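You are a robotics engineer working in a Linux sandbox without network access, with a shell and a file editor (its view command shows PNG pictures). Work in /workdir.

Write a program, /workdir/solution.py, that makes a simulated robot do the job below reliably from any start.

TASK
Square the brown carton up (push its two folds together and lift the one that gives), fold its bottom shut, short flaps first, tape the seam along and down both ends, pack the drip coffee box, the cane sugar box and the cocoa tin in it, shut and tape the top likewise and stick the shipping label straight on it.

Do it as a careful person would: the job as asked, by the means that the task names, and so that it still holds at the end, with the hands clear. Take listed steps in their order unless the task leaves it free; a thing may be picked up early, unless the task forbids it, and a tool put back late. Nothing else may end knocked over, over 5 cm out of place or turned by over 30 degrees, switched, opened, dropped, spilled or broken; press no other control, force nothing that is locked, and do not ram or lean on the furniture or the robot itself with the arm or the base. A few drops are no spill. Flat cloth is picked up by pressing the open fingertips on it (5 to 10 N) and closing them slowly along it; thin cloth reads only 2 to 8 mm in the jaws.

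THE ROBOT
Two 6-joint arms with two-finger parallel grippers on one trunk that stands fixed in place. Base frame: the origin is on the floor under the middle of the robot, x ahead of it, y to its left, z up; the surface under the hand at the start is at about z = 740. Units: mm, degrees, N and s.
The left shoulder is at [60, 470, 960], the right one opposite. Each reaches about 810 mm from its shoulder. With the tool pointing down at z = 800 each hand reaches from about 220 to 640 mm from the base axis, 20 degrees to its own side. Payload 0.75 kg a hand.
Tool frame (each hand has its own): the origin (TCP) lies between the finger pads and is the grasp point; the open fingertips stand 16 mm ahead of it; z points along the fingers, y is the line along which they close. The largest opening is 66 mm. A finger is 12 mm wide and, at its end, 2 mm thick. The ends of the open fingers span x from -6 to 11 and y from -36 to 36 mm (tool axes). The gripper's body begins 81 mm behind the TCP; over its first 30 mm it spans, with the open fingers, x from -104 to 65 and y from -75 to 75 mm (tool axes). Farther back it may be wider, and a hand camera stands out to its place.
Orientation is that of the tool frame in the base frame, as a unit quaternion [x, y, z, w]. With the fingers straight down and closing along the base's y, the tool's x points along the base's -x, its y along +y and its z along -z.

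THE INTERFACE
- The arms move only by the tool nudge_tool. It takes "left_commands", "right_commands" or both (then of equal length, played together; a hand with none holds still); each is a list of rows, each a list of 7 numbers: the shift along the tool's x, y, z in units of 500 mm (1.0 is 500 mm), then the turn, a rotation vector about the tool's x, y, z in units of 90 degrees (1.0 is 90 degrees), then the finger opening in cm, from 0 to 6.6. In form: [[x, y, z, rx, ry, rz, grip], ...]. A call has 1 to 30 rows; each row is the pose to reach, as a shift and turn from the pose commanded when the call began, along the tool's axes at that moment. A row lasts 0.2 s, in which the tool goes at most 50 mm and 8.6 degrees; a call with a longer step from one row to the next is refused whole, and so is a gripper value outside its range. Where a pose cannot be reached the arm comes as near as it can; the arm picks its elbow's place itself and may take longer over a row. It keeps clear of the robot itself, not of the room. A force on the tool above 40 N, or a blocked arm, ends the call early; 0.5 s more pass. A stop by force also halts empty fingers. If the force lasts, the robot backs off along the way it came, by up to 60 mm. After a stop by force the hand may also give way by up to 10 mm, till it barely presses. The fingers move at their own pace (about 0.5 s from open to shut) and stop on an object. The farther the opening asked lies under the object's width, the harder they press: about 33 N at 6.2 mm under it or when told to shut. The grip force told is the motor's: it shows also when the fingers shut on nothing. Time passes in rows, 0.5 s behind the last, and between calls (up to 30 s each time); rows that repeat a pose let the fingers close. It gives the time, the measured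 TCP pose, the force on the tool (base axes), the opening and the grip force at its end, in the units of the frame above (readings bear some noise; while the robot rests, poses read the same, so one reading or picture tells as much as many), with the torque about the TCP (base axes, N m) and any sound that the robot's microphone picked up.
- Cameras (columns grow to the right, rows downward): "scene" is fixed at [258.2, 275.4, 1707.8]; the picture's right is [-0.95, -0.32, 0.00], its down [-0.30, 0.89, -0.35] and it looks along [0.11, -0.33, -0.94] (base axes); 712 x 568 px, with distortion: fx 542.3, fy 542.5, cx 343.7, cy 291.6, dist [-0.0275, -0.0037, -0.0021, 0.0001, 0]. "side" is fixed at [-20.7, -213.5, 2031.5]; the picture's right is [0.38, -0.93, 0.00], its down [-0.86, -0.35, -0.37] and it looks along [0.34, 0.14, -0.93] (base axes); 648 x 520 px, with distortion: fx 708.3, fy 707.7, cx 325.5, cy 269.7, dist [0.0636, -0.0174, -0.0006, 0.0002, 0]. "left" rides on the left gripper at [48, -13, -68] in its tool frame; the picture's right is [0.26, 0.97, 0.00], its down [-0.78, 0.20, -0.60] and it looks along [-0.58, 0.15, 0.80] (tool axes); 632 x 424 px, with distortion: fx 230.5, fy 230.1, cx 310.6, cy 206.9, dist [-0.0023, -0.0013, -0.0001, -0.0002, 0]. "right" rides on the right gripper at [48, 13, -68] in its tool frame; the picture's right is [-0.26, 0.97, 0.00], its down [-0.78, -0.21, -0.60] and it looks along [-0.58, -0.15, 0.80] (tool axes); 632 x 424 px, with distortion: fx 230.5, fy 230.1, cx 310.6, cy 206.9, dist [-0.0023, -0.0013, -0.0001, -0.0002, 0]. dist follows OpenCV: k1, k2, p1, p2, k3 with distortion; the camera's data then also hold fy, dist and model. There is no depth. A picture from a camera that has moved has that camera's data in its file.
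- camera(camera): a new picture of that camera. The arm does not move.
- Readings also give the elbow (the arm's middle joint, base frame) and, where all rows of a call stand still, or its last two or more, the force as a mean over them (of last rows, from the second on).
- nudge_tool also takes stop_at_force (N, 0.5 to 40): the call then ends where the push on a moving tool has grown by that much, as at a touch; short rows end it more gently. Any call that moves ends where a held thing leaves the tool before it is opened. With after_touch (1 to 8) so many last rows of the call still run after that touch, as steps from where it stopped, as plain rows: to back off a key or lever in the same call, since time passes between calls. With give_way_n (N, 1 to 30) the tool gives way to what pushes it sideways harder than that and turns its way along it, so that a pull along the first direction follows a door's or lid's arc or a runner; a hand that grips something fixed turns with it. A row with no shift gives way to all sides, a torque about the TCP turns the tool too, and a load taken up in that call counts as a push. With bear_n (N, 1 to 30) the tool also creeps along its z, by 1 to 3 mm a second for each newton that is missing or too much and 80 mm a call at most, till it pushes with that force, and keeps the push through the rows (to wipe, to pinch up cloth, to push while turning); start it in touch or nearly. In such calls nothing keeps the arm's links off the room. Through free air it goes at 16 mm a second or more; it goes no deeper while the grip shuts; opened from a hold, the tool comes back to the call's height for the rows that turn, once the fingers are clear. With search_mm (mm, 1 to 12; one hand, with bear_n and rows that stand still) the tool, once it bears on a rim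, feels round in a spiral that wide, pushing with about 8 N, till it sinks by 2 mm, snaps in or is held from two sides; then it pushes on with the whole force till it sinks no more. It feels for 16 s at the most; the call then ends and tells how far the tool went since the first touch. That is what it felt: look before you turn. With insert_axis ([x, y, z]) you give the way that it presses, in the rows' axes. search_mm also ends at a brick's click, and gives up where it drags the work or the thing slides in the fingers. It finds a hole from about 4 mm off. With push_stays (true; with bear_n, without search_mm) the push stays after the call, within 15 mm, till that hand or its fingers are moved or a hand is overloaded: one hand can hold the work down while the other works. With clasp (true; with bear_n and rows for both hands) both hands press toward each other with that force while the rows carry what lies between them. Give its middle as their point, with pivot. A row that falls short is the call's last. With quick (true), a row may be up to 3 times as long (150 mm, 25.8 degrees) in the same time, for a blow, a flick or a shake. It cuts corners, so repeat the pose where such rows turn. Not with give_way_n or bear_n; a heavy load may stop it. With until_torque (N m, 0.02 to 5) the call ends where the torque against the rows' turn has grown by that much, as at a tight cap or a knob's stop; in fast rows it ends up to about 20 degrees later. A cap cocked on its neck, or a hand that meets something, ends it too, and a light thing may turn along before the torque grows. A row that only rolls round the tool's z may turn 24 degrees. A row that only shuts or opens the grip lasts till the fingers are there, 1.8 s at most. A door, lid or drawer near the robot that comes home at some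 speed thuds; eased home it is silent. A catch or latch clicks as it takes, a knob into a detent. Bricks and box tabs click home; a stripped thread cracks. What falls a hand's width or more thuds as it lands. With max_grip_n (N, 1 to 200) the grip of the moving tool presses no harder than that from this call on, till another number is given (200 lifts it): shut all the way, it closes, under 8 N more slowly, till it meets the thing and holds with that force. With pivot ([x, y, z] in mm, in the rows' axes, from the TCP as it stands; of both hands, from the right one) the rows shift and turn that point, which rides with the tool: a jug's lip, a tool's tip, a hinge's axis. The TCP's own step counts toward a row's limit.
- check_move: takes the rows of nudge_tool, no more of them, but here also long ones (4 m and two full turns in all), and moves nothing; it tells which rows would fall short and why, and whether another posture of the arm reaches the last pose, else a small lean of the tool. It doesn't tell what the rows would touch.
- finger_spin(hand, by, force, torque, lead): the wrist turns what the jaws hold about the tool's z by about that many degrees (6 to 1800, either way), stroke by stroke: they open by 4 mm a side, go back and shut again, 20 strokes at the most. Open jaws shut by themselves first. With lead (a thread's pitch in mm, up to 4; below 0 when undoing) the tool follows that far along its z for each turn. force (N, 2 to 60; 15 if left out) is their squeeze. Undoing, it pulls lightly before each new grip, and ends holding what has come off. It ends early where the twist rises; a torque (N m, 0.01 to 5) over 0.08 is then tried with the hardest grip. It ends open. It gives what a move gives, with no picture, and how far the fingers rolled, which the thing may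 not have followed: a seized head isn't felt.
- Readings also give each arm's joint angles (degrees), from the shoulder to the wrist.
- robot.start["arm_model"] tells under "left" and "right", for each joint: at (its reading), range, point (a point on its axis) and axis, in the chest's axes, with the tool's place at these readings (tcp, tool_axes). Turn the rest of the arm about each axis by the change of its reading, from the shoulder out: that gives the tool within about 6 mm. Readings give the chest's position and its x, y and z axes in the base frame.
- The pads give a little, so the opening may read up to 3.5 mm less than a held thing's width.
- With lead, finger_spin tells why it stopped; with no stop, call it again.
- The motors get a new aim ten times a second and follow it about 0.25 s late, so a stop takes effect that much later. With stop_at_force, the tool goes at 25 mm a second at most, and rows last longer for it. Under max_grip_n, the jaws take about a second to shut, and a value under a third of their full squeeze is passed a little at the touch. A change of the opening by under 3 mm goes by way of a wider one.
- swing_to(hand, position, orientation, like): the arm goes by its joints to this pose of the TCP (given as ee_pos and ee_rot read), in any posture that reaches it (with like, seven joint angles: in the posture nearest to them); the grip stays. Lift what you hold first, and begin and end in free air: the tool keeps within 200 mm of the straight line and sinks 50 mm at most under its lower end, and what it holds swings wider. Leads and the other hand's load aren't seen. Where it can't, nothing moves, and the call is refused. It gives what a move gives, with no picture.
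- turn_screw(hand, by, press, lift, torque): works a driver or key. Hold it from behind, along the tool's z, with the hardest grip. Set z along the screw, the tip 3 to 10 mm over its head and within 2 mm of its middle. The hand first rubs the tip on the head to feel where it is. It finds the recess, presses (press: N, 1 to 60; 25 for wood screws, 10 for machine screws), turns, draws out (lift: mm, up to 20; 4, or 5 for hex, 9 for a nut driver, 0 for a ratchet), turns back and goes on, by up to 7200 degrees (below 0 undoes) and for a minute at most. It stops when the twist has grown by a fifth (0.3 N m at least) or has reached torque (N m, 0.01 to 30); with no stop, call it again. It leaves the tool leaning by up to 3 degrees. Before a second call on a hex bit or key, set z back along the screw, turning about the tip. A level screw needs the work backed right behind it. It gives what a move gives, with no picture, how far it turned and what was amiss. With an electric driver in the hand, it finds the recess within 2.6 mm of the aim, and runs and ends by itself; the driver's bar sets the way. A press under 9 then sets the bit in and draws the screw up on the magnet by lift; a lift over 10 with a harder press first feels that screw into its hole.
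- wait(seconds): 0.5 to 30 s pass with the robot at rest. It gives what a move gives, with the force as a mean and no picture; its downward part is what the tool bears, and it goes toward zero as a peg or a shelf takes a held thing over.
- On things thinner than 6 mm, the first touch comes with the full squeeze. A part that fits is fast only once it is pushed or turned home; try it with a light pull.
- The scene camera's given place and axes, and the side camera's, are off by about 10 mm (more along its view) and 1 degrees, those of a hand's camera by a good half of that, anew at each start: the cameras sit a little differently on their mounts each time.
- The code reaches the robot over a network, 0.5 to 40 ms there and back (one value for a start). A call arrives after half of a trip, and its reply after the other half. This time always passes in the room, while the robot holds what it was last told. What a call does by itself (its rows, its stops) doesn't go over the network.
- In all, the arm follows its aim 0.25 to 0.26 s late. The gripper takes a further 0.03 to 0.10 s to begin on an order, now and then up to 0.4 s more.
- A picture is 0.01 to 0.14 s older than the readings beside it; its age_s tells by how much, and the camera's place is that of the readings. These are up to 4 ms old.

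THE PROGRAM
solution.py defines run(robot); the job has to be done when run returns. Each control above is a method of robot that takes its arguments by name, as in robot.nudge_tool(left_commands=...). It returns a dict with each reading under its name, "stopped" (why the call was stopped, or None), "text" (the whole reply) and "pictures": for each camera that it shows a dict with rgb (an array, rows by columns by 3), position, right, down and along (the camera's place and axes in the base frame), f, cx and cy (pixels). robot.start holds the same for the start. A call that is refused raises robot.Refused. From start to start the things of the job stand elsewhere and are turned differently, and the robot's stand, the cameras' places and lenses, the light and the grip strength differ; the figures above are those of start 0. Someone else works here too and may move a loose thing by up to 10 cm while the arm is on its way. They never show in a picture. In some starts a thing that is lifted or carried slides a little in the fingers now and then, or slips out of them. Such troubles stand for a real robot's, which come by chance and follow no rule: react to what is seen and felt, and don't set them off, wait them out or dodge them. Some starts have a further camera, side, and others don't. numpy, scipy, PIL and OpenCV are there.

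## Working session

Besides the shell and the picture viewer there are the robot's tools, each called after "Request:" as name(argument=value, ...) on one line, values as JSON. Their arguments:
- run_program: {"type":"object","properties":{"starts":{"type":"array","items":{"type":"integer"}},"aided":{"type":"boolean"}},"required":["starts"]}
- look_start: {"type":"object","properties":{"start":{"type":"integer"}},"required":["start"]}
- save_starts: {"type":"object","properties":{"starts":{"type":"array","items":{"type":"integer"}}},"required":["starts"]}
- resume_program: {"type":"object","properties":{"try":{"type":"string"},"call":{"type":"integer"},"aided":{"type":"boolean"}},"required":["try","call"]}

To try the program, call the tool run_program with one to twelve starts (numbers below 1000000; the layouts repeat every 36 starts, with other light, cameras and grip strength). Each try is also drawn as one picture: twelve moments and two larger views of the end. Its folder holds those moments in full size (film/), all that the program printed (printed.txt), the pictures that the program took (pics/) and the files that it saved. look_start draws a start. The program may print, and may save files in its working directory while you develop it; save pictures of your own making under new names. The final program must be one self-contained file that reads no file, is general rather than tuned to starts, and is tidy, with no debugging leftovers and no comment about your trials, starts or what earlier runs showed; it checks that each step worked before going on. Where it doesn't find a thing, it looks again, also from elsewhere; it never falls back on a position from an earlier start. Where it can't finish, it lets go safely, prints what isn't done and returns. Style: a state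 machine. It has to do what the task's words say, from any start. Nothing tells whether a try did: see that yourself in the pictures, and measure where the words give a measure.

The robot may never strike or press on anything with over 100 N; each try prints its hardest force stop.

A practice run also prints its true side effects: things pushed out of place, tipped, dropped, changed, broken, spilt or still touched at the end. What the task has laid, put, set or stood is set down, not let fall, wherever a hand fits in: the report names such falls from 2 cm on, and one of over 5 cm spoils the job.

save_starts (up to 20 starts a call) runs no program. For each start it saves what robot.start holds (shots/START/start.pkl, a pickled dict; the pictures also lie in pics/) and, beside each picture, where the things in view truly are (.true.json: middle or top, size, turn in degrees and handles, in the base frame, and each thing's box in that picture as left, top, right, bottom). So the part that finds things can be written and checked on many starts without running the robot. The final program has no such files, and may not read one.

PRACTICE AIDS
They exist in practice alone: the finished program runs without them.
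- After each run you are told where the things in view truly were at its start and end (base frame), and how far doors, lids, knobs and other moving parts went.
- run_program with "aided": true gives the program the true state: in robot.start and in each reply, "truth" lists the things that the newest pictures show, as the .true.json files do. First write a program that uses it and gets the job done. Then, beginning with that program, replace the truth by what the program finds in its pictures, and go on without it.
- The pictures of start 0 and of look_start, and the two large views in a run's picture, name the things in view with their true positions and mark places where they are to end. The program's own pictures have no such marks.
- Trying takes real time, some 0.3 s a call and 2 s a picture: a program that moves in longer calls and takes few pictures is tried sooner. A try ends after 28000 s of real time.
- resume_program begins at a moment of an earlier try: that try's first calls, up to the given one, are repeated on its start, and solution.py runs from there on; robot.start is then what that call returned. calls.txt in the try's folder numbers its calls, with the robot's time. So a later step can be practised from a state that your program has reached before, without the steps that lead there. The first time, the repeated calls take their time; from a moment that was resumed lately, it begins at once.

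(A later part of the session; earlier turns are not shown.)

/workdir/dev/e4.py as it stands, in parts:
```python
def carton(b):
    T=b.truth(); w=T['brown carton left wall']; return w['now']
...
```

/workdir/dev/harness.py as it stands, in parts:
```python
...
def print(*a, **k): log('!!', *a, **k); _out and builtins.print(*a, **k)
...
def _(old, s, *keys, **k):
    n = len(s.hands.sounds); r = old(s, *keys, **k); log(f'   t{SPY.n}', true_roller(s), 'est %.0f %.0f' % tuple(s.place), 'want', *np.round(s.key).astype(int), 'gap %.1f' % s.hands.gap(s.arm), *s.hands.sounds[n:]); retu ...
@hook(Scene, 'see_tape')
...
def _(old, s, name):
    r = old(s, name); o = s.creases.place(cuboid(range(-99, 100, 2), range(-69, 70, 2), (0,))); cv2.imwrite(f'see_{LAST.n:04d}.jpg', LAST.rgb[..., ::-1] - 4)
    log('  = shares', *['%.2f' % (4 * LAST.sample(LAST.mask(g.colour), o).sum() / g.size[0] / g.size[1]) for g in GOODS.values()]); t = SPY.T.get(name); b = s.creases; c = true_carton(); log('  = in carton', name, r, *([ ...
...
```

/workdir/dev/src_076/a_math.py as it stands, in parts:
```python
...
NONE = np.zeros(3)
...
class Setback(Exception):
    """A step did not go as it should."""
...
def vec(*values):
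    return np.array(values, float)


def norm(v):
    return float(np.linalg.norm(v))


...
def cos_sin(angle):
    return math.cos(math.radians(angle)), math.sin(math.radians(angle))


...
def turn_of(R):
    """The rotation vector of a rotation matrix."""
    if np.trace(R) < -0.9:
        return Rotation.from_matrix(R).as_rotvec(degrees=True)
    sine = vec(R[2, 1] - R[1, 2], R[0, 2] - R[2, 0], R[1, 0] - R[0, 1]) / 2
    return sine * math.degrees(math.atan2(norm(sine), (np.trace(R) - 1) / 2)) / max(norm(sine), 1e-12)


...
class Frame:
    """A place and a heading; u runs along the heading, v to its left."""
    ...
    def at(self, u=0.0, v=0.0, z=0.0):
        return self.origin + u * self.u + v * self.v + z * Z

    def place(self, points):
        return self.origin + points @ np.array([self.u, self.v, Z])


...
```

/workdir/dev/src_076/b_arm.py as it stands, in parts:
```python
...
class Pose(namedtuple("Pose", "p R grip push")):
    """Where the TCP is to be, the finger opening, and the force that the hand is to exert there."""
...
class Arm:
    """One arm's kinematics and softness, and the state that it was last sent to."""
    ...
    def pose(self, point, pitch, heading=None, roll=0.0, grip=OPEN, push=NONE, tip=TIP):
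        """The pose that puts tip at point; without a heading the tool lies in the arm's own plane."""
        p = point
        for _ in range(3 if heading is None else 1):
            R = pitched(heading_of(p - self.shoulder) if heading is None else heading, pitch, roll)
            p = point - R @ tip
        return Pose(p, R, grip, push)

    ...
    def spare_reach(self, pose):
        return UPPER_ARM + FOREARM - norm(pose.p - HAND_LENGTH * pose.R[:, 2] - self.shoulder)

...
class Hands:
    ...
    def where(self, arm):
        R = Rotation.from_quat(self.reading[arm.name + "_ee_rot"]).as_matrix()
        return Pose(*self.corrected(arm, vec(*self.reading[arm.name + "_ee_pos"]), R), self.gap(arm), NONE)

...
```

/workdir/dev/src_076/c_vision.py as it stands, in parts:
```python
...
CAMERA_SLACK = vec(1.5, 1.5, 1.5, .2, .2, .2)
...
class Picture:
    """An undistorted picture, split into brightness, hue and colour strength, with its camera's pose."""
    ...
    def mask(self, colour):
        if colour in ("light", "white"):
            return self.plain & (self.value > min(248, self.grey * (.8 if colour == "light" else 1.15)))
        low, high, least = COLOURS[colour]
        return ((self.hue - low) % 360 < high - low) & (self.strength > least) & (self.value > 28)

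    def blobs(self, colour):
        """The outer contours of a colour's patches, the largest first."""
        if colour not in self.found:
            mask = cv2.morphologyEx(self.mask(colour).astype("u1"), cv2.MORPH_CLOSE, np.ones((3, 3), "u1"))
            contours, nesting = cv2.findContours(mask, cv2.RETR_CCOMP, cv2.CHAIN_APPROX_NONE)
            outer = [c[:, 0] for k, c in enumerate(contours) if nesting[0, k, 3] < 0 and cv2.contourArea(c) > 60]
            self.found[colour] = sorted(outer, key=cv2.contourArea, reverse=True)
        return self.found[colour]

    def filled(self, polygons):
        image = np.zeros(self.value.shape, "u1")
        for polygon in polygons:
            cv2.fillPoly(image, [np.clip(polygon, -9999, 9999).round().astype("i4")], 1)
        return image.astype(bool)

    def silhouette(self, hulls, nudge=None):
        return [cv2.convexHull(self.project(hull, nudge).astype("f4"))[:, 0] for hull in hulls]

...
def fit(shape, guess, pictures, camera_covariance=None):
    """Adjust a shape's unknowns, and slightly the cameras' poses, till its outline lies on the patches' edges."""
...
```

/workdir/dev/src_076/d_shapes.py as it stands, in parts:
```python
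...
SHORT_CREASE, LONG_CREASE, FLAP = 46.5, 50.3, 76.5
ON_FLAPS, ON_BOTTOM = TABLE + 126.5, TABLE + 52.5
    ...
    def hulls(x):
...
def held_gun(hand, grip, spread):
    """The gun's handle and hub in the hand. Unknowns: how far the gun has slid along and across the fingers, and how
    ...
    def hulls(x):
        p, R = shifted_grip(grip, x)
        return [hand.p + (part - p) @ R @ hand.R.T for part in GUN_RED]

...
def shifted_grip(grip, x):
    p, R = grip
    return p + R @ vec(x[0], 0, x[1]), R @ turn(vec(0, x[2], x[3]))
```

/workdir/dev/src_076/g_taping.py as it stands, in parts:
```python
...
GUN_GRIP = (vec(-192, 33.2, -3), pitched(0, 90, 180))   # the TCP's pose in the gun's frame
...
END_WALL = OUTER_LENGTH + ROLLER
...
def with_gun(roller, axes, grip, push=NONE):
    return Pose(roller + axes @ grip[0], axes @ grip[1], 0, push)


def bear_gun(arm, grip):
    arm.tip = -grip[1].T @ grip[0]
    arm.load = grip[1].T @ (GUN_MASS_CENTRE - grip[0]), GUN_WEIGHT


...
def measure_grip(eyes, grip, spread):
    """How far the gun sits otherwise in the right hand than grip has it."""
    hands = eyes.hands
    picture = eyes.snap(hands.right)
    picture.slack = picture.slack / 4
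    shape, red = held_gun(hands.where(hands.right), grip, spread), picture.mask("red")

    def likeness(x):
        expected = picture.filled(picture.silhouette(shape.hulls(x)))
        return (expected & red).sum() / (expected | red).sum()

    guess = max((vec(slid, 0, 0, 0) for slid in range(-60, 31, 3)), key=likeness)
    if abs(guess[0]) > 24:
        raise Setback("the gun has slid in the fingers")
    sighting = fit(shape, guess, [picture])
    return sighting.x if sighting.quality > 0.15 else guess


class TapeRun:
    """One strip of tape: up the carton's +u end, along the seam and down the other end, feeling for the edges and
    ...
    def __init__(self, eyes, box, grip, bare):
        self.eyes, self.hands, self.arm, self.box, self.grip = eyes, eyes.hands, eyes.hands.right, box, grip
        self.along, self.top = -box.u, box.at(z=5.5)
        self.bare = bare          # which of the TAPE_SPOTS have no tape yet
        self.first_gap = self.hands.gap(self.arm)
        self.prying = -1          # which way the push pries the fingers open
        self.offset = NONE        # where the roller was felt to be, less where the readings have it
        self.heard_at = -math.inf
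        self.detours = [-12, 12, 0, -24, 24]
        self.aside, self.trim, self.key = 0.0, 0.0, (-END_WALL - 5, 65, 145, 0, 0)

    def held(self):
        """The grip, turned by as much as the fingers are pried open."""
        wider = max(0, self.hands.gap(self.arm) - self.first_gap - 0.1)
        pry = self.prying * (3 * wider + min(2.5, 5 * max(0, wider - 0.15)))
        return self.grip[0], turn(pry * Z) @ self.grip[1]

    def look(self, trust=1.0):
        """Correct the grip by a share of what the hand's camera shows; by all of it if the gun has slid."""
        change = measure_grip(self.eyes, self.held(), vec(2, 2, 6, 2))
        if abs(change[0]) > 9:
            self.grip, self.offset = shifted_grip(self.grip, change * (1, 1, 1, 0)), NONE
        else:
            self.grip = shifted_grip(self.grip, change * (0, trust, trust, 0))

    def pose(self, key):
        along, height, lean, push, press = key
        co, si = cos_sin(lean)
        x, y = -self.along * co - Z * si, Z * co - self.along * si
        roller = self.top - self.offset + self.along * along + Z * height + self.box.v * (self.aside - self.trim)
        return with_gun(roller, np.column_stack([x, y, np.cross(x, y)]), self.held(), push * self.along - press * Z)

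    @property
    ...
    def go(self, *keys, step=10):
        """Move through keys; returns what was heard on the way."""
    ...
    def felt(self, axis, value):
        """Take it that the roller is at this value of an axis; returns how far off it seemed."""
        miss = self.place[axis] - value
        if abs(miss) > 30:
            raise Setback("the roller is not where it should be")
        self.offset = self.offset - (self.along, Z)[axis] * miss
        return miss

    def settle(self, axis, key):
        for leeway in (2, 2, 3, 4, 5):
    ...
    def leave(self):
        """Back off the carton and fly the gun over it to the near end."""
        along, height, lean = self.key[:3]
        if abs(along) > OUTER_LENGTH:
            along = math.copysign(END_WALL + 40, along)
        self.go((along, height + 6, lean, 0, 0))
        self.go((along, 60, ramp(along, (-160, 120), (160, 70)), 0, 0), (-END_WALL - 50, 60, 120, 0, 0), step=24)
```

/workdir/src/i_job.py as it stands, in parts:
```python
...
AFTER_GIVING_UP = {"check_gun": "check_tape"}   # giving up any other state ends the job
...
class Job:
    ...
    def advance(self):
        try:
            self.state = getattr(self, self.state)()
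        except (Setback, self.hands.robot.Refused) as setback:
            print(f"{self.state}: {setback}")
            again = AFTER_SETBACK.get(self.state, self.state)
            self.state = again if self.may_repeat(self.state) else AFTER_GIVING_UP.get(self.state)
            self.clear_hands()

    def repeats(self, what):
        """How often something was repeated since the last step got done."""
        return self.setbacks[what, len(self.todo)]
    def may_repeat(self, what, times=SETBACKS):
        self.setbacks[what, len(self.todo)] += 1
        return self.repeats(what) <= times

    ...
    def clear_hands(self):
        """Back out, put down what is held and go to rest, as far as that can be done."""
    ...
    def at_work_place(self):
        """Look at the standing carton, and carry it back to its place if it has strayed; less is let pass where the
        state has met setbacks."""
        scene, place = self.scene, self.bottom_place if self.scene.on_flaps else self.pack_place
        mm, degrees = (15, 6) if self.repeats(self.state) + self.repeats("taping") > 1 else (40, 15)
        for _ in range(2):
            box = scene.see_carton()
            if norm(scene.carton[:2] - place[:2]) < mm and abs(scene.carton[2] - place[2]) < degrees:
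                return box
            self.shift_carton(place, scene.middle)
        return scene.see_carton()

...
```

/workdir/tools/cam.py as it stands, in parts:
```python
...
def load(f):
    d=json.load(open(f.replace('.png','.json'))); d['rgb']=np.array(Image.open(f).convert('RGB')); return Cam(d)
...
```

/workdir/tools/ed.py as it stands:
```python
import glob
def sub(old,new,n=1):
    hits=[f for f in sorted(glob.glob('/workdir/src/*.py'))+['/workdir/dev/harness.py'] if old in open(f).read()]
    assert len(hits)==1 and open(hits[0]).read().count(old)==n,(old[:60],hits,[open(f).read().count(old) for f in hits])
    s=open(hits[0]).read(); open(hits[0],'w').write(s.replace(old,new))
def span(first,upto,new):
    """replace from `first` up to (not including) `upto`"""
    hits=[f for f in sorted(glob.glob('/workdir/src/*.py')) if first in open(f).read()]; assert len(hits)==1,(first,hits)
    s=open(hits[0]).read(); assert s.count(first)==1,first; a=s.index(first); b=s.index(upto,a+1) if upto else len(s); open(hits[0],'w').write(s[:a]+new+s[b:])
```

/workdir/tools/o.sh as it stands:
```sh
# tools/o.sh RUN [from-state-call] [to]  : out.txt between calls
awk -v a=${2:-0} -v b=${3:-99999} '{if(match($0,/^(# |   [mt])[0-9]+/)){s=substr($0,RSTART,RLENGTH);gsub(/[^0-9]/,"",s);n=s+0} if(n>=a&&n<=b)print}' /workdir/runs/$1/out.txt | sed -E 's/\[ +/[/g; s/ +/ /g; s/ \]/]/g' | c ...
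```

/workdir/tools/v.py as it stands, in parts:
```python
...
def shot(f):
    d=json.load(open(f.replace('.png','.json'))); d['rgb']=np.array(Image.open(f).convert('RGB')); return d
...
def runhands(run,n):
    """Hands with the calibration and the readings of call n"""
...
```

```bash
cd /workdir && df -h . | tail -1; cat > /tmp/gb.py <<'E'
exec(open('/workdir/tools/v.py').read())
S=pickle.load(open('/workdir/dev/gripset.pkl','rb'))
from multiprocessing import Pool
cv2.setNumThreads(1)
def variant(picture, hand, grip, spread, opening=0, starts=(0,), s3=2, by='iou', dark=28):
    spread=spread.copy(); spread[3]=s3
    shape, red = held_gun(hand, grip, spread), picture.mask("red")&(picture.value>dark)
    picture.found={}
    if opening or dark>28:
        red=cv2.morphologyEx(red.astype('u1'),cv2.MORPH_OPEN,cv2.getStructuringElement(cv2.MORPH_ELLIPSE,(max(1,opening),)*2)).astype(bool)
        old=picture.mask; picture.mask=lambda c: red; picture.blobs('red'); picture.mask=old
    def likeness(x):
        expected = picture.filled(picture.silhouette(shape.hulls(x)))
        return (expected & red).sum() / (expected | red).sum()
    res=[]
    for t in starts:
        guess = max((vec(slid, 0, t, 0) for slid in range(-60, 31, 3)), key=likeness)
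        s = fit(shape, guess, [picture]); res.append((s.x,s.quality,likeness(s.x)))
    return res
V={'base':{},'s3=.7':dict(s3=.7),'open9':dict(opening=9),'open9 s3':dict(opening=9,s3=.7),'multi':dict(starts=(0,-8,8),s3=.7),'multi open':dict(starts=(0,-8,8),s3=.7,opening=9),'multi open s2':dict(starts=(0,-8,8),opening=9)}
def work(s):
    p=Picture(shot(s['f']),*s['cam'],CAMERA_SLACK/4); hand=Pose(*s['hand'],0,NONE)
    pry=turn_of(GUN_GRIP[1].T@s['grip'][1])[2]*(s['gap']>22.5)
    grip=shifted_grip((s['grip'][0]*(1,1,0)+vec(0,0,-5),GUN_GRIP[1]),vec(0,0,2,pry))
    return grip,{k:variant(p,hand,grip,vec(2,2,6,2),**v) for k,v in V.items()}
S=[s for s in S if not s['first']]
R=Pool(2).map(work,S); pickle.dump((S,R),open('/tmp/gb.pkl','wb'))
E
time python3 /tmp/gb.py; cat > /tmp/gb2.py <<'E'
exec(open('/workdir/tools/v.py').read())
S,R=pickle.load(open('/tmp/gb.pkl','rb'))
for k in R[0][1]:
  for by,key in (('q',lambda r:r[1]),('iou',lambda r:r[2]),('both',lambda r:r[1]*.3+r[2])):
    if len(R[0][1][k])==1 and by!='q': continue
    E=[];bad=[]
    for s,(grip,r) in zip(S,R):
        x,q,i=max(r[k],key=key); g=shifted_grip(grip,x*(1,1,1,0)); e=-g[1].T@g[0]-s['roller']; E.append(e)
        if abs(e[2]-2)>13: bad.append('%s/%d:%.0f q%.2f i%.2f'%(s['run'][9:],s['n'],e[2],q,i))
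    E=np.array(E); print(k,by,E.mean(0),E.std(0),bad)
E
python3 /tmp/gb2.py
```

```text
/dev/vda        252G  3.5G   78G   5% /
base q [2.2 4.4 2. ] [3.8 3.9 8.1] ['60/523:-20 q0.43 i0.66', '61/523:43 q0.23 i0.65', '61/536:44 q0.30 i0.67', '61/573:-25 q0.29 i0.61', '151/234:31 q0.29 i0.55', '153/285:-19 q0.34 i0.51']
s3=.7 q [2.3 4.4 0.8] [3.8 3.9 5.9] ['60/523:-20 q0.43 i0.66', '61/573:-25 q0.29 i0.62', '153/285:-18 q0.31 i0.52']
open9 q [1.9 4.4 3.5] [3.7 3.9 4.9] ['144/271:16 q0.63 i0.61']
open9 s3 q [1.9 4.4 2.9] [3.7 3.9 4.6] []
multi q [2.4 4.4 0.8] [3.9 3.9 6.1] ['60/523:-20 q0.43 i0.66', '61/573:-34 q0.45 i0.59', '146/262:-11 q0.62 i0.78']
multi iou [2.2 4.4 1.4] [3.7 3.9 5.4] ['60/523:-20 q0.43 i0.66', '61/573:-11 q0.30 i0.66', '146/262:-11 q0.62 i0.78']
multi both [2.2 4.4 1.3] [3.7 3.9 5.6] ['60/523:-20 q0.43 i0.66', '61/573:-11 q0.30 i0.66', '146/262:-11 q0.62 i0.78']
multi open q [1.9 4.4 2.8] [3.7 3.9 4.6] []
multi open iou [1.8 4.4 2.9] [3.7 3.9 4.6] ['146/262:-11 q0.65 i0.79', '152/232:16 q0.56 i0.75']
multi open both [1.8 4.4 2.9] [3.7 3.9 4.7] ['146/262:-11 q0.65 i0.79', '152/232:16 q0.56 i0.75']
multi open s2 q [1.9 4.4 3.3] [3.7 3.9 5. ] ['144/271:16 q0.63 i0.61']
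multi open s2 iou [1.9 4.4 3.4] [3.8 3.9 4.9] ['151/260:16 q0.32 i0.47', '152/232:16 q0.54 i0.75']
multi open s2 both [1.8 4.4 3.4] [3.6 3.9 5.1] ['144/271:16 q0.63 i0.61', '152/232:16 q0.54 i0.75']
real	0m41.229s
user	1m14.250s
sys	0m1.439s
```

```bash
cd /workdir && python3 - <<'E'
import re
s=open('/tmp/gb.py').read()
s=re.sub(r"V=\{.*\n","V={'o7':dict(opening=7,s3=.7),'o9':dict(opening=9,s3=.7),'o13':dict(opening=13,s3=.7),'o17':dict(opening=17,s3=.7),'o11 .4':dict(opening=11,s3=.4),'o11 1':dict(opening=11,s3=1),'o11 dark':dict(opening=11,s3=.7,dark=36)}\n",s)
open('/tmp/gb.py','w').write(s)
E
python3 /tmp/gb.py; python3 /tmp/gb2.py; python3 - <<'E'
import pickle,numpy as np
S,R=pickle.load(open('/tmp/gb.pkl','rb'))
print(np.round(sorted(r['o9'][0][1] for g,r in R)[:20],2), np.round(sorted(r['o9'][0][2] for g,r in R)[:20],2))
E
W=130 tools/o.sh 076_start153 278 312 | grep -v '^ m'
```

```text
o7 q [2.  4.4 2.8] [3.7 3.9 4.6] []
o9 q [1.9 4.4 2.9] [3.7 3.9 4.6] []
o13 q [1.8 4.4 2.9] [3.8 3.9 4.8] ['76/570:15 q0.79 i0.50', '146/262:-11 q0.68 i0.80']
o17 q [1.7 4.4 2.9] [3.8 3.9 4.8] ['76/570:15 q0.79 i0.51', '146/262:-11 q0.72 i0.81', '151/260:-11 q0.55 i0.42']
o11 .4 q [1.9 4.4 2.2] [3.7 3.9 5.3] ['64/516:-19 q0.43 i0.84', '146/262:-11 q0.64 i0.80', '158/513:-21 q0.54 i0.78']
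o11 1 q [1.8 4.4 3.3] [3.7 3.9 4.8] ['76/570:15 q0.76 i0.50']
o11 dark q [1.8 4.4 2.9] [3.7 3.9 4.4] []
[0.44 0.44 0.45 0.48 0.51 0.52 0.52 0.52 0.53 0.54 0.56 0.56 0.56 0.56
 0.57 0.57 0.57 0.58 0.58 0.58] [0.44 0.46 0.51 0.52 0.53 0.54 0.54 0.55 0.56 0.58 0.58 0.58 0.58 0.59
 0.62 0.63 0.64 0.64 0.64 0.65]
 t278 true 83 12 v 0 psi 38 est 90 12 want 90 12 38 0 4 gap 22.1
 t279 true 88 12 v -1 psi 38 est 96 12 want 96 12 38 0 4 gap 22.1 rip
 t280 true 93 13 v -0 psi 38 est 102 12 want 102 12 38 0 4 gap 22.1
 t281 true 99 12 v 2 psi 38 est 108 12 want 108 12 38 0 4 gap 22.1
 t282 true 113 6 v -4 psi 38 est 121 7 want 114 12 38 0 4 gap 22.1
 t283 true 126 -7 v 1 psi 26 est 132 -8 want 128 -4 24 0 0 gap 21.9
 fit [285] q 0.33 [-5.7 3. -1.3 0.4]
 t286 true 117 3 v 5 psi 22 est 127 -4 want 128 -5 24 0 0 gap 21.9
 t287 true 111 8 v 6 psi 21 est 121 1 want 120 -8 24 -3 0 gap 21.9
 t288 true 103 14 v 5 psi 20 est 112 8 want 120 -5 24 -4 0 gap 21.7
 t289 true 83 13 v 8 psi 18 est 105 -1 want 120 -12 24 -4 0 gap 22.0 rip
 t290 true 62 12 v 5 psi 15 est 101 -7 want 120 -20 24 -4 0 gap 22.0
 t291 true 40 12 v 1 psi 12 est 108 -26 want 120 -29 24 -4 0 gap 22.8 rip
 t292 true 18 12 v 0 psi 15 est 103 -28 want 120 -38 30 -4 0 gap 22.9
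 t293 true -2 12 v -2 psi 13 est 105 -34 want 120 -48 30 -4 0 gap 23.4 rip
 t294 true -22 12 v -4 psi 9 est 100 -41 want 120 -54 30 -4 0 gap 23.4 rip
 t295 true -47 12 v -3 psi 15 est 103 -41 want 120 -54 36 -4 0 gap 23.6
 t296 true -55 13 v -1 psi 20 est 100 -37 want 120 -54 42 -4 0 gap 23.6 rip
 t297 true -60 12 v -3 psi 26 est 102 -35 want 120 -54 48 -4 0 gap 23.9
 t298 true -69 13 v -4 psi 30 est 102 -34 want 120 -54 54 -4 0 gap 24.1
 t299 true -79 13 v -5 psi 33 est 98 -32 want 120 -54 60 -4 0 gap 24.1 rip
 t300 true -86 12 v -3 psi 38 est 106 -32 want 120 -54 66 -4 0 gap 25.0
 t301 true -39 11 v -9 psi 37 est 158 -34 want 160 -48 66 0 0 gap 25.3 rip
 t303 true -323 31 v -14 psi 106 est -208 37 want -170 60 120 0 0 gap 21.8 snap
# 310 check_gun t=458 real=884
```

```bash
cd /workdir && python3 - <<'E'
exec(open('/workdir/tools/v.py').read())
h=runhands('076_start151',300); h.reading['right_finger_gap']=22
class E_: hands=h
for z,places in ((ON_FLAPS,[(378,-55,-56),(378,-45,-56),(354,-37,-68),(378,-55,-62),(378,-55,-66),(363,-40,-56),(393,-70,-50)]),(ON_BOTTOM,[(375,-20,-50),(372,-11,-50),(391,-10,-50),(375,-20,-56),(360,-5,-50),(375,-50,-56)])):
  for pl in places:
    t=TapeRun(E_,Frame(*pl,z+SHORT_CREASE),(GUN_GRIP[0]-4*Z,GUN_GRIP[1]),None)
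    print(pl,[round(h.right.spare_reach(t.pose(k+(0,0)))) for k in ((108,12,38),(127,8,38),(127,-4,24),(120,-54,30),(160,-2,24),(160,-48,54),(160,60,70),(160,18,38))])
E
grep -h "= carton" runs/07[56]_*/out.txt | awk '{gsub(/[\[\]]/," "); print $3,$4,$5}' | awk '{printf "%d %d %d\n",$1/10+.5,$2/10-.5,$3/3-.5}' | sort | uniq -c | sort -k4n | awk '{printf "%s×(%d,%d,%d) ",$1,$2*10,$3*10,$4*3}'
```

```text
(378, -55, -56) [87, 73, 56, 74, 28, 87, 90, 44]
(378, -45, -56) [78, 63, 46, 64, 18, 77, 81, 35]
(354, -37, -68) [12, -4, -26, -6, -57, 10, 24, -36]
(378, -55, -62) [57, 42, 23, 42, -6, 57, 64, 12]
(378, -55, -66) [38, 22, 2, 21, -28, 37, 47, -9]
(363, -40, -56) [73, 59, 40, 59, 12, 73, 78, 29]
(393, -70, -50) [132, 119, 105, 122, 79, 133, 128, 93]
(375, -20, -50) [95, 81, 58, 71, 32, 91, 110, 55]
(372, -11, -50) [86, 72, 49, 62, 23, 82, 102, 46]
(391, -10, -50) [84, 71, 48, 61, 23, 81, 99, 45]
(375, -20, -56) [64, 49, 24, 38, -4, 59, 82, 21]
(360, -5, -50) [80, 66, 42, 56, 16, 76, 97, 39]
(375, -50, -56) [94, 79, 54, 68, 26, 89, 111, 51]
4×(510,-220,-108) 1×(350,-30,-69) 2×(350,-40,-69) 2×(370,-90,-63) 1×(380,-60,-60) 1×(360,-110,-57) 1×(360,-20,-57) 1×(360,-40,-57) 1×(360,-60,-57) 1×(380,-60,-57) 1×(380,-70,-57) 3×(360,-70,-57) 4×(370,-20,-57) 4×(370,-80,-57) 8×(350,-40,-57) 20×(370,-50,-57) 30×(370,-60,-57) 1×(370,-70,-54) 2×(360,-30,-54) 2×(360,-50,-54) 2×(380,-70,-54) 3×(370,-40,-54) 5×(360,-40,-54) 6×(370,-20,-54) 10×(380,-20,-54) 11×(370,-30,-54) 15×(370,-60,-54) 16×(370,-50,-54) 1×(380,-30,-51) 1×(390,-10,-51) 1×(400,-10,-51) 4×(370,-30,-51) 25×(380,-10,-51) 26×(370,-10,-51) 40×(380,-20,-51) 74×(370,-20,-51) 1×(370,-20,-48) 2×(380,-20,-48) 5×(380,-10,-48) 
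```

```bash
cd /workdir && python3 - <<'E'
exec(open('/workdir/tools/ed.py').read())
sub('''    shape, red = held_gun(hands.where(hands.right), grip, spread), picture.mask("red")
''','''    shape, red = held_gun(hands.where(hands.right), grip, spread), picture.keep_broad("red")   # the fingers mirror it
''')
sub('''    def blobs(self, colour):
''','''    def keep_broad(self, colour):
        """Take the colour out of all but a colour's broad patches; returns their mask."""
        disc = cv2.getStructuringElement(cv2.MORPH_ELLIPSE, (9, 9))
        self.strength *= cv2.morphologyEx(self.mask(colour).astype("u1"), cv2.MORPH_OPEN, disc)
        return self.mask(colour)

    def blobs(self, colour):
''')
sub("self.held(), vec(2, 2, 6, 2))","self.held(), vec(2, 2, 6, 0.8))")
sub("sighting.x if sighting.quality > 0.15 else guess","sighting.x if sighting.quality > 0.25 else guess")
sub('''        if abs(miss) > 30:
            raise Setback("the roller is not where it should be")
        self.offset = self.offset - (self.along, Z)[axis] * miss
''','''        self.offset = self.offset - (self.along, Z)[axis] * miss
        if norm(self.offset) > 36:
            raise Setback("the roller is not where it should be")
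''')
sub('''        co, si = cos_sin(lean)
        x, y = -self.along * co - Z * si, Z * co - self.along * si
        roller = self.top - self.offset + self.along * along + Z * height + self.box.v * (self.aside - self.trim)
        return with_gun(roller, np.column_stack([x, y, np.cross(x, y)]), self.held(), push * self.along - press * Z)
''','''        roller = self.top - self.offset + self.along * along + Z * height + self.box.v * (self.aside - self.trim)
        return with_gun(roller, gun_axes(self.box, lean), self.held(), push * self.along - press * Z)
''')
sub('''def bear_gun(arm, grip):''','''def gun_axes(box, lean):
    """The gun's axes when it leans in the plane of the carton's seam."""
    co, si = cos_sin(lean)
    x, y = box.u * co - Z * si, Z * co + box.u * si
    return np.column_stack([x, y, np.cross(x, y)])


def reaches_far_end(arm, box):
    return arm.spare_reach(with_gun(box.at(-END_WALL), gun_axes(box, 24), GUN_GRIP)) > 25


def bear_gun(arm, grip):''')
sub('''        self.go((along, height + 6, lean, 0, 0))
''','''        self.offset = NONE
        self.go((along, height + 10, max(lean, 45), 0, 0))
''')
sub('''            if norm(scene.carton[:2] - place[:2]) < mm and abs(scene.carton[2] - place[2]) < degrees:
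                return box''','''            miss = scene.carton - place
            if norm(miss[:2]) < mm and abs(miss[2]) < degrees and reaches_far_end(self.hands.right, box):
                return box''')
sub('''            self.state = again if self.may_repeat(self.state) else AFTER_GIVING_UP.get(self.state)
            self.clear_hands()
''','''            self.state = again if self.may_repeat(self.state) else AFTER_GIVING_UP.get(self.state)
            self.clear_hands()
            if any(arm.holding for arm in self.hands.arms):
                self.state = None
''')
E
python3 - <<'E'
exec(open('/workdir/tools/v.py').read())
a=Arm('right',1)
for z,places in ((ON_FLAPS,[(378,-55,-56),(348,-35,-56),(408,-35,-56),(354,-37,-68),(378,-55,-62),(363,-40,-56)]),(ON_BOTTOM,[(375,-20,-50),(345,0,-50),(405,0,-50),(375,-20,-56),(375,-50,-56),(375,-30,-52),(345,-40,-54),(365,-105,-56)])):
  for pl in places:
    b=Frame(*pl,z+SHORT_CREASE); print(pl,round(a.spare_reach(with_gun(b.at(-END_WALL), gun_axes(b, 24), GUN_GRIP))))
E
python3 - <<'E'
# cumulative offsets in past runs
import glob,re
for f in sorted(glob.glob('/workdir/runs/07[56]_*/out.txt')):
    pass
E
sed -i "s/'gap %.1f' % s.hands.gap(s.arm), \*s.hands.sounds\[n:\]/'gap %.1f' % s.hands.gap(s.arm), *s.hands.sounds[n:], 'off %.0f %.0f' % (s.offset @ s.along, s.offset[2])/; s/LAST.rgb\[..., ::-1\] - 4)/np.clip(LAST.rgb[..., ::-1] - 4, 0, 255).astype('u1'))/" dev/harness.py; cat tools/taperr.py | head -20
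```

```text
(378, -55, -56) 63
(348, -35, -56) 43
(408, -35, -56) 43
(354, -37, -68) -18
(378, -55, -62) 31
(363, -40, -56) 48
(375, -20, -50) 66
(345, 0, -50) 44
(405, 0, -50) 46
(375, -20, -56) 32
(375, -50, -56) 62
(375, -30, -52) 64
(345, -40, -54) 62
(365, -105, -56) 116
import re,sys,glob
for d in sorted(sum((glob.glob(f'/workdir/runs/{r}_start*') for r in sys.argv[1:]),[])):
    rows=[]
    for l in open(d+'/out.txt'):
        m=re.match(r'\s+t(\d+) true (\S+) (\S+) v (\S+) psi (\S+) est (\S+) (\S+) want (\S+) (\S+) (\S+) (\S+) (\S+) gap (\S+)',l)
        if m: rows.append([float(x) for x in m.groups()])
        if l.startswith('#') and rows:
            def f(c):
                r=next((r for r in rows if c(r)),None)
                return '%4.0f %3.0f v%3.0f p%2.0f'%(r[1]-r[5],r[2]-r[6],r[3],r[4]-r[9]) if r else ' '*17
            print(d.split('/')[-1].ljust(12),int(rows[0][0]),'| free',f(lambda r:r[7]==-132),'| edge',f(lambda r:r[7]==-114),'| land',f(lambda r:r[9]==98 and r[8]==19),'| mid',f(lambda r:r[7]>-25 and r[11]==5),'| 78',f(lambda r:r[7]==78),'| far',f(lambda r:r[7]>125 and r[9]==24)); rows=[]
```

```bash
cd /workdir && cat src/a_math.py src/d_shapes.py; sed -n '/^def find/,$p' src/c_vision.py; awk 'length>120{print FILENAME":"FNR": "length}' src/*.py; cat tools/b.sh
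```

```text
"""Set up a carton, tape its bottom, pack it, tape its top and label it.

The program has four layers: geometry, the arms (Arm, Hands), vision (Picture, fit, Eyes) and the job
itself, a state machine (Job). Units are mm, degrees, N and s; places are in the base frame.
"""
import itertools
import math
import re
from collections import Counter, namedtuple

import cv2
import numpy as np
from scipy.spatial.transform import Rotation

X, Y, Z = np.eye(3)
NONE = np.zeros(3)
LEVEL = X + Y
TABLE = 740.0


class Setback(Exception):
    """A step did not go as it should."""


# ---------------------------------------------------------------------------------------------- geometry

def vec(*values):
    return np.array(values, float)


def norm(v):
    return float(np.linalg.norm(v))


def unit(v):
    return v / norm(v)


def wrap(angle, period=360):
    return (angle + period / 2) % period - period / 2


def cos_sin(angle):
    return math.cos(math.radians(angle)), math.sin(math.radians(angle))


def toward(heading):
    return vec(*cos_sin(heading), 0)


def heading_of(v):
    return math.degrees(math.atan2(v[1], v[0]))


def turn(vector):
    """The rotation matrix of a rotation vector."""
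    return cv2.Rodrigues(np.radians(vector))[0]


def turn_of(R):
    """The rotation vector of a rotation matrix."""
    if np.trace(R) < -0.9:
        return Rotation.from_matrix(R).as_rotvec(degrees=True)
    sine = vec(R[2, 1] - R[1, 2], R[0, 2] - R[2, 0], R[1, 0] - R[0, 1]) / 2
    return sine * math.degrees(math.atan2(norm(sine), (np.trace(R) - 1) / 2)) / max(norm(sine), 1e-12)


def slerp(A, B, t):
    return A @ turn(turn_of(A.T @ B) * t)


def ramp(x, *knots):
    """The value at x of the broken line through the knots (x, value)."""
    return float(np.interp(x, *zip(*knots)))


def between(keys, parts):
    """The keys after the first, with evenly spaced ones put in; parts(change) tells how many."""
    out = []
    for a, b in itertools.pairwise(np.array(keys, float)):
        n = max(1, math.ceil(parts(b - a)))
        out += [a + (b - a) * k / n for k in range(1, n + 1)]
    return out


class Frame:
    """A place and a heading; u runs along the heading, v to its left."""

    def __init__(self, x, y, heading, z=0.0):
        self.origin, self.heading = vec(x, y, z), heading
        self.u, self.v = toward(heading), toward(heading + 90)

    def at(self, u=0.0, v=0.0, z=0.0):
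        return self.origin + u * self.u + v * self.v + z * Z

    def place(self, points):
        return self.origin + points @ np.array([self.u, self.v, Z])


class Block(Frame):
    """An upright box on the table: something to keep clear of."""

    def __init__(self, x, y, heading, length, width, top=TABLE):
        super().__init__(x, y, heading)
        self.half, self.top = vec(length, width) / 2, top

    def beside(self, points):
        """The signed distance of points from the footprint."""
        d = abs((points - self.origin) @ np.column_stack([self.u, self.v])) - self.half
        return np.linalg.norm(np.maximum(d, 0), axis=-1) + np.minimum(d.max(-1), 0)

    def clearance(self, points):
        return np.maximum(self.beside(points), points[..., 2] - self.top).min()

    def samples(self):
        steps = np.linspace(-1, 1, 5)
        return self.place(np.array([(i * self.half[0], j * self.half[1], 0) for i in steps for j in steps]))

    def gap(self, other):
        return min(self.beside(other.samples()).min(), other.beside(self.samples()).min())


# ------------------------------------------------------------------------------------------------ shapes

# The carton: half its length and width to the middle of the walls and to their outside; from its middle to the
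# creases of the short and the long flaps; a flap's length; the height of its middle on its flaps and on its bottom.
HALF_LENGTH, HALF_WIDTH, OUTER_LENGTH, OUTER_WIDTH = 106.8, 76.7, 108.5, 78.5
SHORT_CREASE, LONG_CREASE, FLAP = 46.5, 50.3, 76.5
ON_FLAPS, ON_BOTTOM = TABLE + 126.5, TABLE + 52.5
LABEL_HEIGHT = TABLE + 75

Good = namedtuple("Good", "colour size")
COFFEE, SUGAR, TIN = "drip coffee box", "cane sugar box", "cocoa tin"
GOODS = {COFFEE: Good("teal", (105, 52, 42)), SUGAR: Good("yellow", (108, 42, 30)), TIN: Good("red", (54, 54, 40))}


def cuboid(*ranges):
    return np.array(list(itertools.product(*ranges)), float)


def cylinder(x, y, radius, heights):
    return np.array([(x + radius * c, y + radius * s, z) for c, s in map(cos_sin, range(0, 360, 18)) for z in heights])


def rigid(colour, parts, z, period):
    return Shape(colour, lambda x: [Frame(*x, z).place(part) for part in parts], vec(100, 100, 60), period)


FLAT_CARTON = rigid("card", [
    cuboid((-181, 181), (-50, 50), (.5, 10)),
    cuboid((-177, -33), (-123, 123), (5, 10)), cuboid((-27, 177), (-126.5, 126.5), (8, 12)),
    cuboid((-177, 27), (-126.5, 126.5), (0, 4)), cuboid((33, 177), (-123, 123), (2, 6))], TABLE, 180)
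LABEL = [cuboid((-50, 50), (-32, 32), (0,))]

# The tape gun, from its roller: x runs from the handle to the roller, z along the roller.
GUN_HANDLE = vec(-230.5, 33.2, 0)
GUN_RED = [cuboid((-64.5, 64.5), (-10.3, 10.3), (-14, 14)) + GUN_HANDLE, cylinder(-106, 60, 38, (25.3,))]
GUN_ROLL = cylinder(-106, 60, 54, (-25, 25))
GUN_HEIGHT = TABLE + 29
LYING_GUN = rigid("red", [part - GUN_HANDLE for part in GUN_RED], GUN_HEIGHT, 360)


def gun_pose(roll, incline, height, colour, part, least):
    """The handle of a gun that has come to rest in some way, and a check that another part shows its colour."""
    def posed(colour, part):
        return rigid(colour, [(part - GUN_HANDLE) @ (turn(-incline * Y) @ turn(roll * X)).T], TABLE + height, 360)

    def check(x, picture):
        outline = picture.silhouette(posed(colour, part).hulls(x))
        return (picture.filled(outline) & picture.mask(colour)).sum() > least * cv2.contourArea(outline[0])

    return posed("red", GUN_RED[0]), check


GUN_POSES = {"hub up": gun_pose(0, 0, 29, "red", GUN_RED[1], 0.75),
             "on edge": gun_pose(-90, 21.5, 33, "card", GUN_ROLL, 0.33),
             "hub down": gun_pose(180, 5, 21, "card", GUN_ROLL, 0.12)}


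def lying_tube(x):
    """The opened carton on its front wall: place and heading of that wall, and the angle of the short walls."""
    co, si = cos_sin(x[3])
    ring = [(u * (105 + 3.5 * si) + 150 * co * up, (4 + 153 * si) * up) for u in (-1, 1) for up in (0, 1)]
    return [Frame(*x[:3], TABLE).place(np.array([(u, v, z) for u, z in ring for v in (-125, 125)]))]


TUBE = Shape("card", lying_tube, vec(100, 100, 60, 30), 180)


def standing_carton(on_flaps):
    """The standing carton. Unknowns: place, heading, skew, and how far each upper flap leans in (short ones at -u
    and +u, long ones at -v and +v); standing on its flaps, how far those lean in."""
    unit_flap = cuboid((-1, 1), (0, FLAP), (-1.75, 1.75))
    body = cuboid((-OUTER_LENGTH, OUTER_LENGTH), (-OUTER_WIDTH, OUTER_WIDTH), (-48.4 if on_flaps else -52.5, 48.4))
    creases = [(-X, HALF_LENGTH, SHORT_CREASE, 72), (X, HALF_LENGTH, SHORT_CREASE, 72),
               (-Y, HALF_WIDTH, LONG_CREASE, 102), (Y, HALF_WIDTH, LONG_CREASE, 102)]

    def hulls(x):
        parts = [body]
        for k, angle in enumerate(x[4:]):
            out, distance, height, half = creases[k % 4]
            up, (co, si) = (Z if k < 4 else -Z), cos_sin(angle)
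            axes = np.array([half * (LEVEL - abs(out)), up * co - out * si, out * co + up * si])
            parts.append(out * distance + up * height + unit_flap @ axes)
        frame = Frame(*x[:3], ON_FLAPS if on_flaps else ON_BOTTOM)
        frame.v = toward(x[2] + 90 + x[3])
        return [frame.place(part) for part in parts]

    return Shape("card", hulls, np.r_[100, 100, 60, 4, [25] * 4, [2] * 4 * on_flaps], 180)


def good_shape(name, size, floor=TABLE):
    length, width, height = size
    if name != TIN:
        hull = cuboid((-length / 2, length / 2), (-width / 2, width / 2), (0, height))
    elif length == width:
        hull = cylinder(0, 0, width / 2, (0, height))
    else:
        hull = cylinder(0, height / 2, height / 2, (-width / 2, width / 2))[:, [0, 2, 1]]
    return rigid(GOODS[name].colour, [hull], floor, 1 if length == width else 180)


# Where the tape is to lie, from the middle of the carton's top: up the +u end, along the seam and down the other end.
TAPE_SPOTS = np.array([(OUTER_LENGTH, 0, z) for z in (-40, -25, -12)] + [(u, 0, 0) for u in np.linspace(95, -95, 9)]
                      + [(-OUTER_LENGTH, 0, z) for z in (-12, -25, -40)])
TAPE_CONTRAST = 0.075


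def tape_contrast(picture, top, nudge):
    """How much each of the tape's spots differs from the card to both sides of it; -1 where it is not in view."""
    normals = np.where(TAPE_SPOTS[:, 2:] < 0, np.sign(TAPE_SPOTS[:, :1]) * top.u, Z)
    rays = picture.p - top.place(TAPE_SPOTS)
    seen = (rays * normals).sum(1) > 0.22 * np.linalg.norm(rays, axis=1)
    card = picture.mask("card")
    colours = []
    for v in (-46, -11, 11, 46):
        points = top.place(TAPE_SPOTS + v * Y)
        colours.append(np.log(read_off(picture.rgb, picture.project(points, nudge)[None])[0] + 1))
        seen &= picture.sample(card if abs(v) > 20 else picture.value > 40, points, nudge)
    change = (colours[1] + colours[2] - colours[0] - colours[3]) / 2
    return np.where(seen, np.linalg.norm(change - 0.6 * change.mean(1, keepdims=True), axis=1), -1)


def on_feeder(x, picture):
    """Whether the dark top of the feeder shows on three sides of a label."""
    around = np.array([(u, v, 0) for u in (-10, 10, 30, 50, 70) for v in (-45, 45)] + [(70, 0, 0), (70, 20, 0), (70, -20, 0)])
    ahead = Frame(x[0], x[1], wrap(x[2], 180), LABEL_HEIGHT)
    return picture.sample(picture.value < .75 * picture.grey, ahead.place(around)).mean() > .8


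def held_gun(hand, grip, spread):
    """The gun's handle and hub in the hand. Unknowns: how far the gun has slid along and across the fingers, and how
    far it has turned about their closing line and about the tool's axis."""
    def hulls(x):
        p, R = shifted_grip(grip, x)
        return [hand.p + (part - p) @ R @ hand.R.T for part in GUN_RED]

    return Shape("red", hulls, spread, 360)


def shifted_grip(grip, x):
    p, R = grip
    return p + R @ vec(x[0], 0, x[1]), R @ turn(vec(0, x[2], x[3]))


def find(shape, expected, pictures, within, check=None):
    """The best sighting of a shape within some distance of where it is expected: there, or at a patch of its colour."""
    def guesses():
        yield expected
        hulls, picture = shape.hulls(expected), pictures[0]
        middle = hulls[0].mean(0)
        for blob in picture.blobs(shape.colour)[:12]:
            shift = (picture.on_plane((blob.min(0) + blob.max(0)) / 2, middle[2]) - middle)[:2]
            guess = np.r_[expected[:2] + shift, expected[2:]]
            main, whole = map(cv2.contourArea, picture.silhouette([hulls[0] + vec(*shift, 0),
                                                                   np.vstack(hulls) + vec(*shift, 0)]))
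            if norm(shift) < within + 60 and .15 * main < cv2.contourArea(blob) < 2.2 * whole:
                for extra in range(0, shape.period, 45):
                    yield guess + extra * np.eye(len(guess))[2]

    best = Sighting(shape, expected, 0, None)
    for guess in guesses():
        sighting = fit(shape, guess, pictures)
        if (sighting.quality > best.quality and norm(sighting.x[:2] - expected[:2]) < within
                and (check is None or check(sighting.x, pictures[0]))):
            best = sighting
        if best.quality > 0.88:
            break
    best.x[2] = expected[2] + wrap(best.x[2] - expected[2], shape.period)
    return best


src/c_vision.py:130: 122
src/d_shapes.py:124: 126
src/f_folding.py:65: 125
src/f_folding.py:66: 123
src/f_folding.py:218: 122
src/g_taping.py:6: 121
src/h_goods.py:95: 122
src/h_goods.py:139: 121
src/i_job.py:76: 121
src/i_job.py:252: 121
src/i_job.py:284: 121
src/i_job.py:377: 121
src/i_job.py:477: 121
src/i_job.py:485: 123
src/i_job.py:708: 123
# tools/b.sh ['python settings']  -> solution.py with the harness;  tools/b.sh final -> without
cd /workdir; if [ "$1" = final ]; then cat src/*.py > solution.py; else (cat src/*.py dev/harness.py; echo "$1") > solution.py; fi; python3 -m py_compile solution.py
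```

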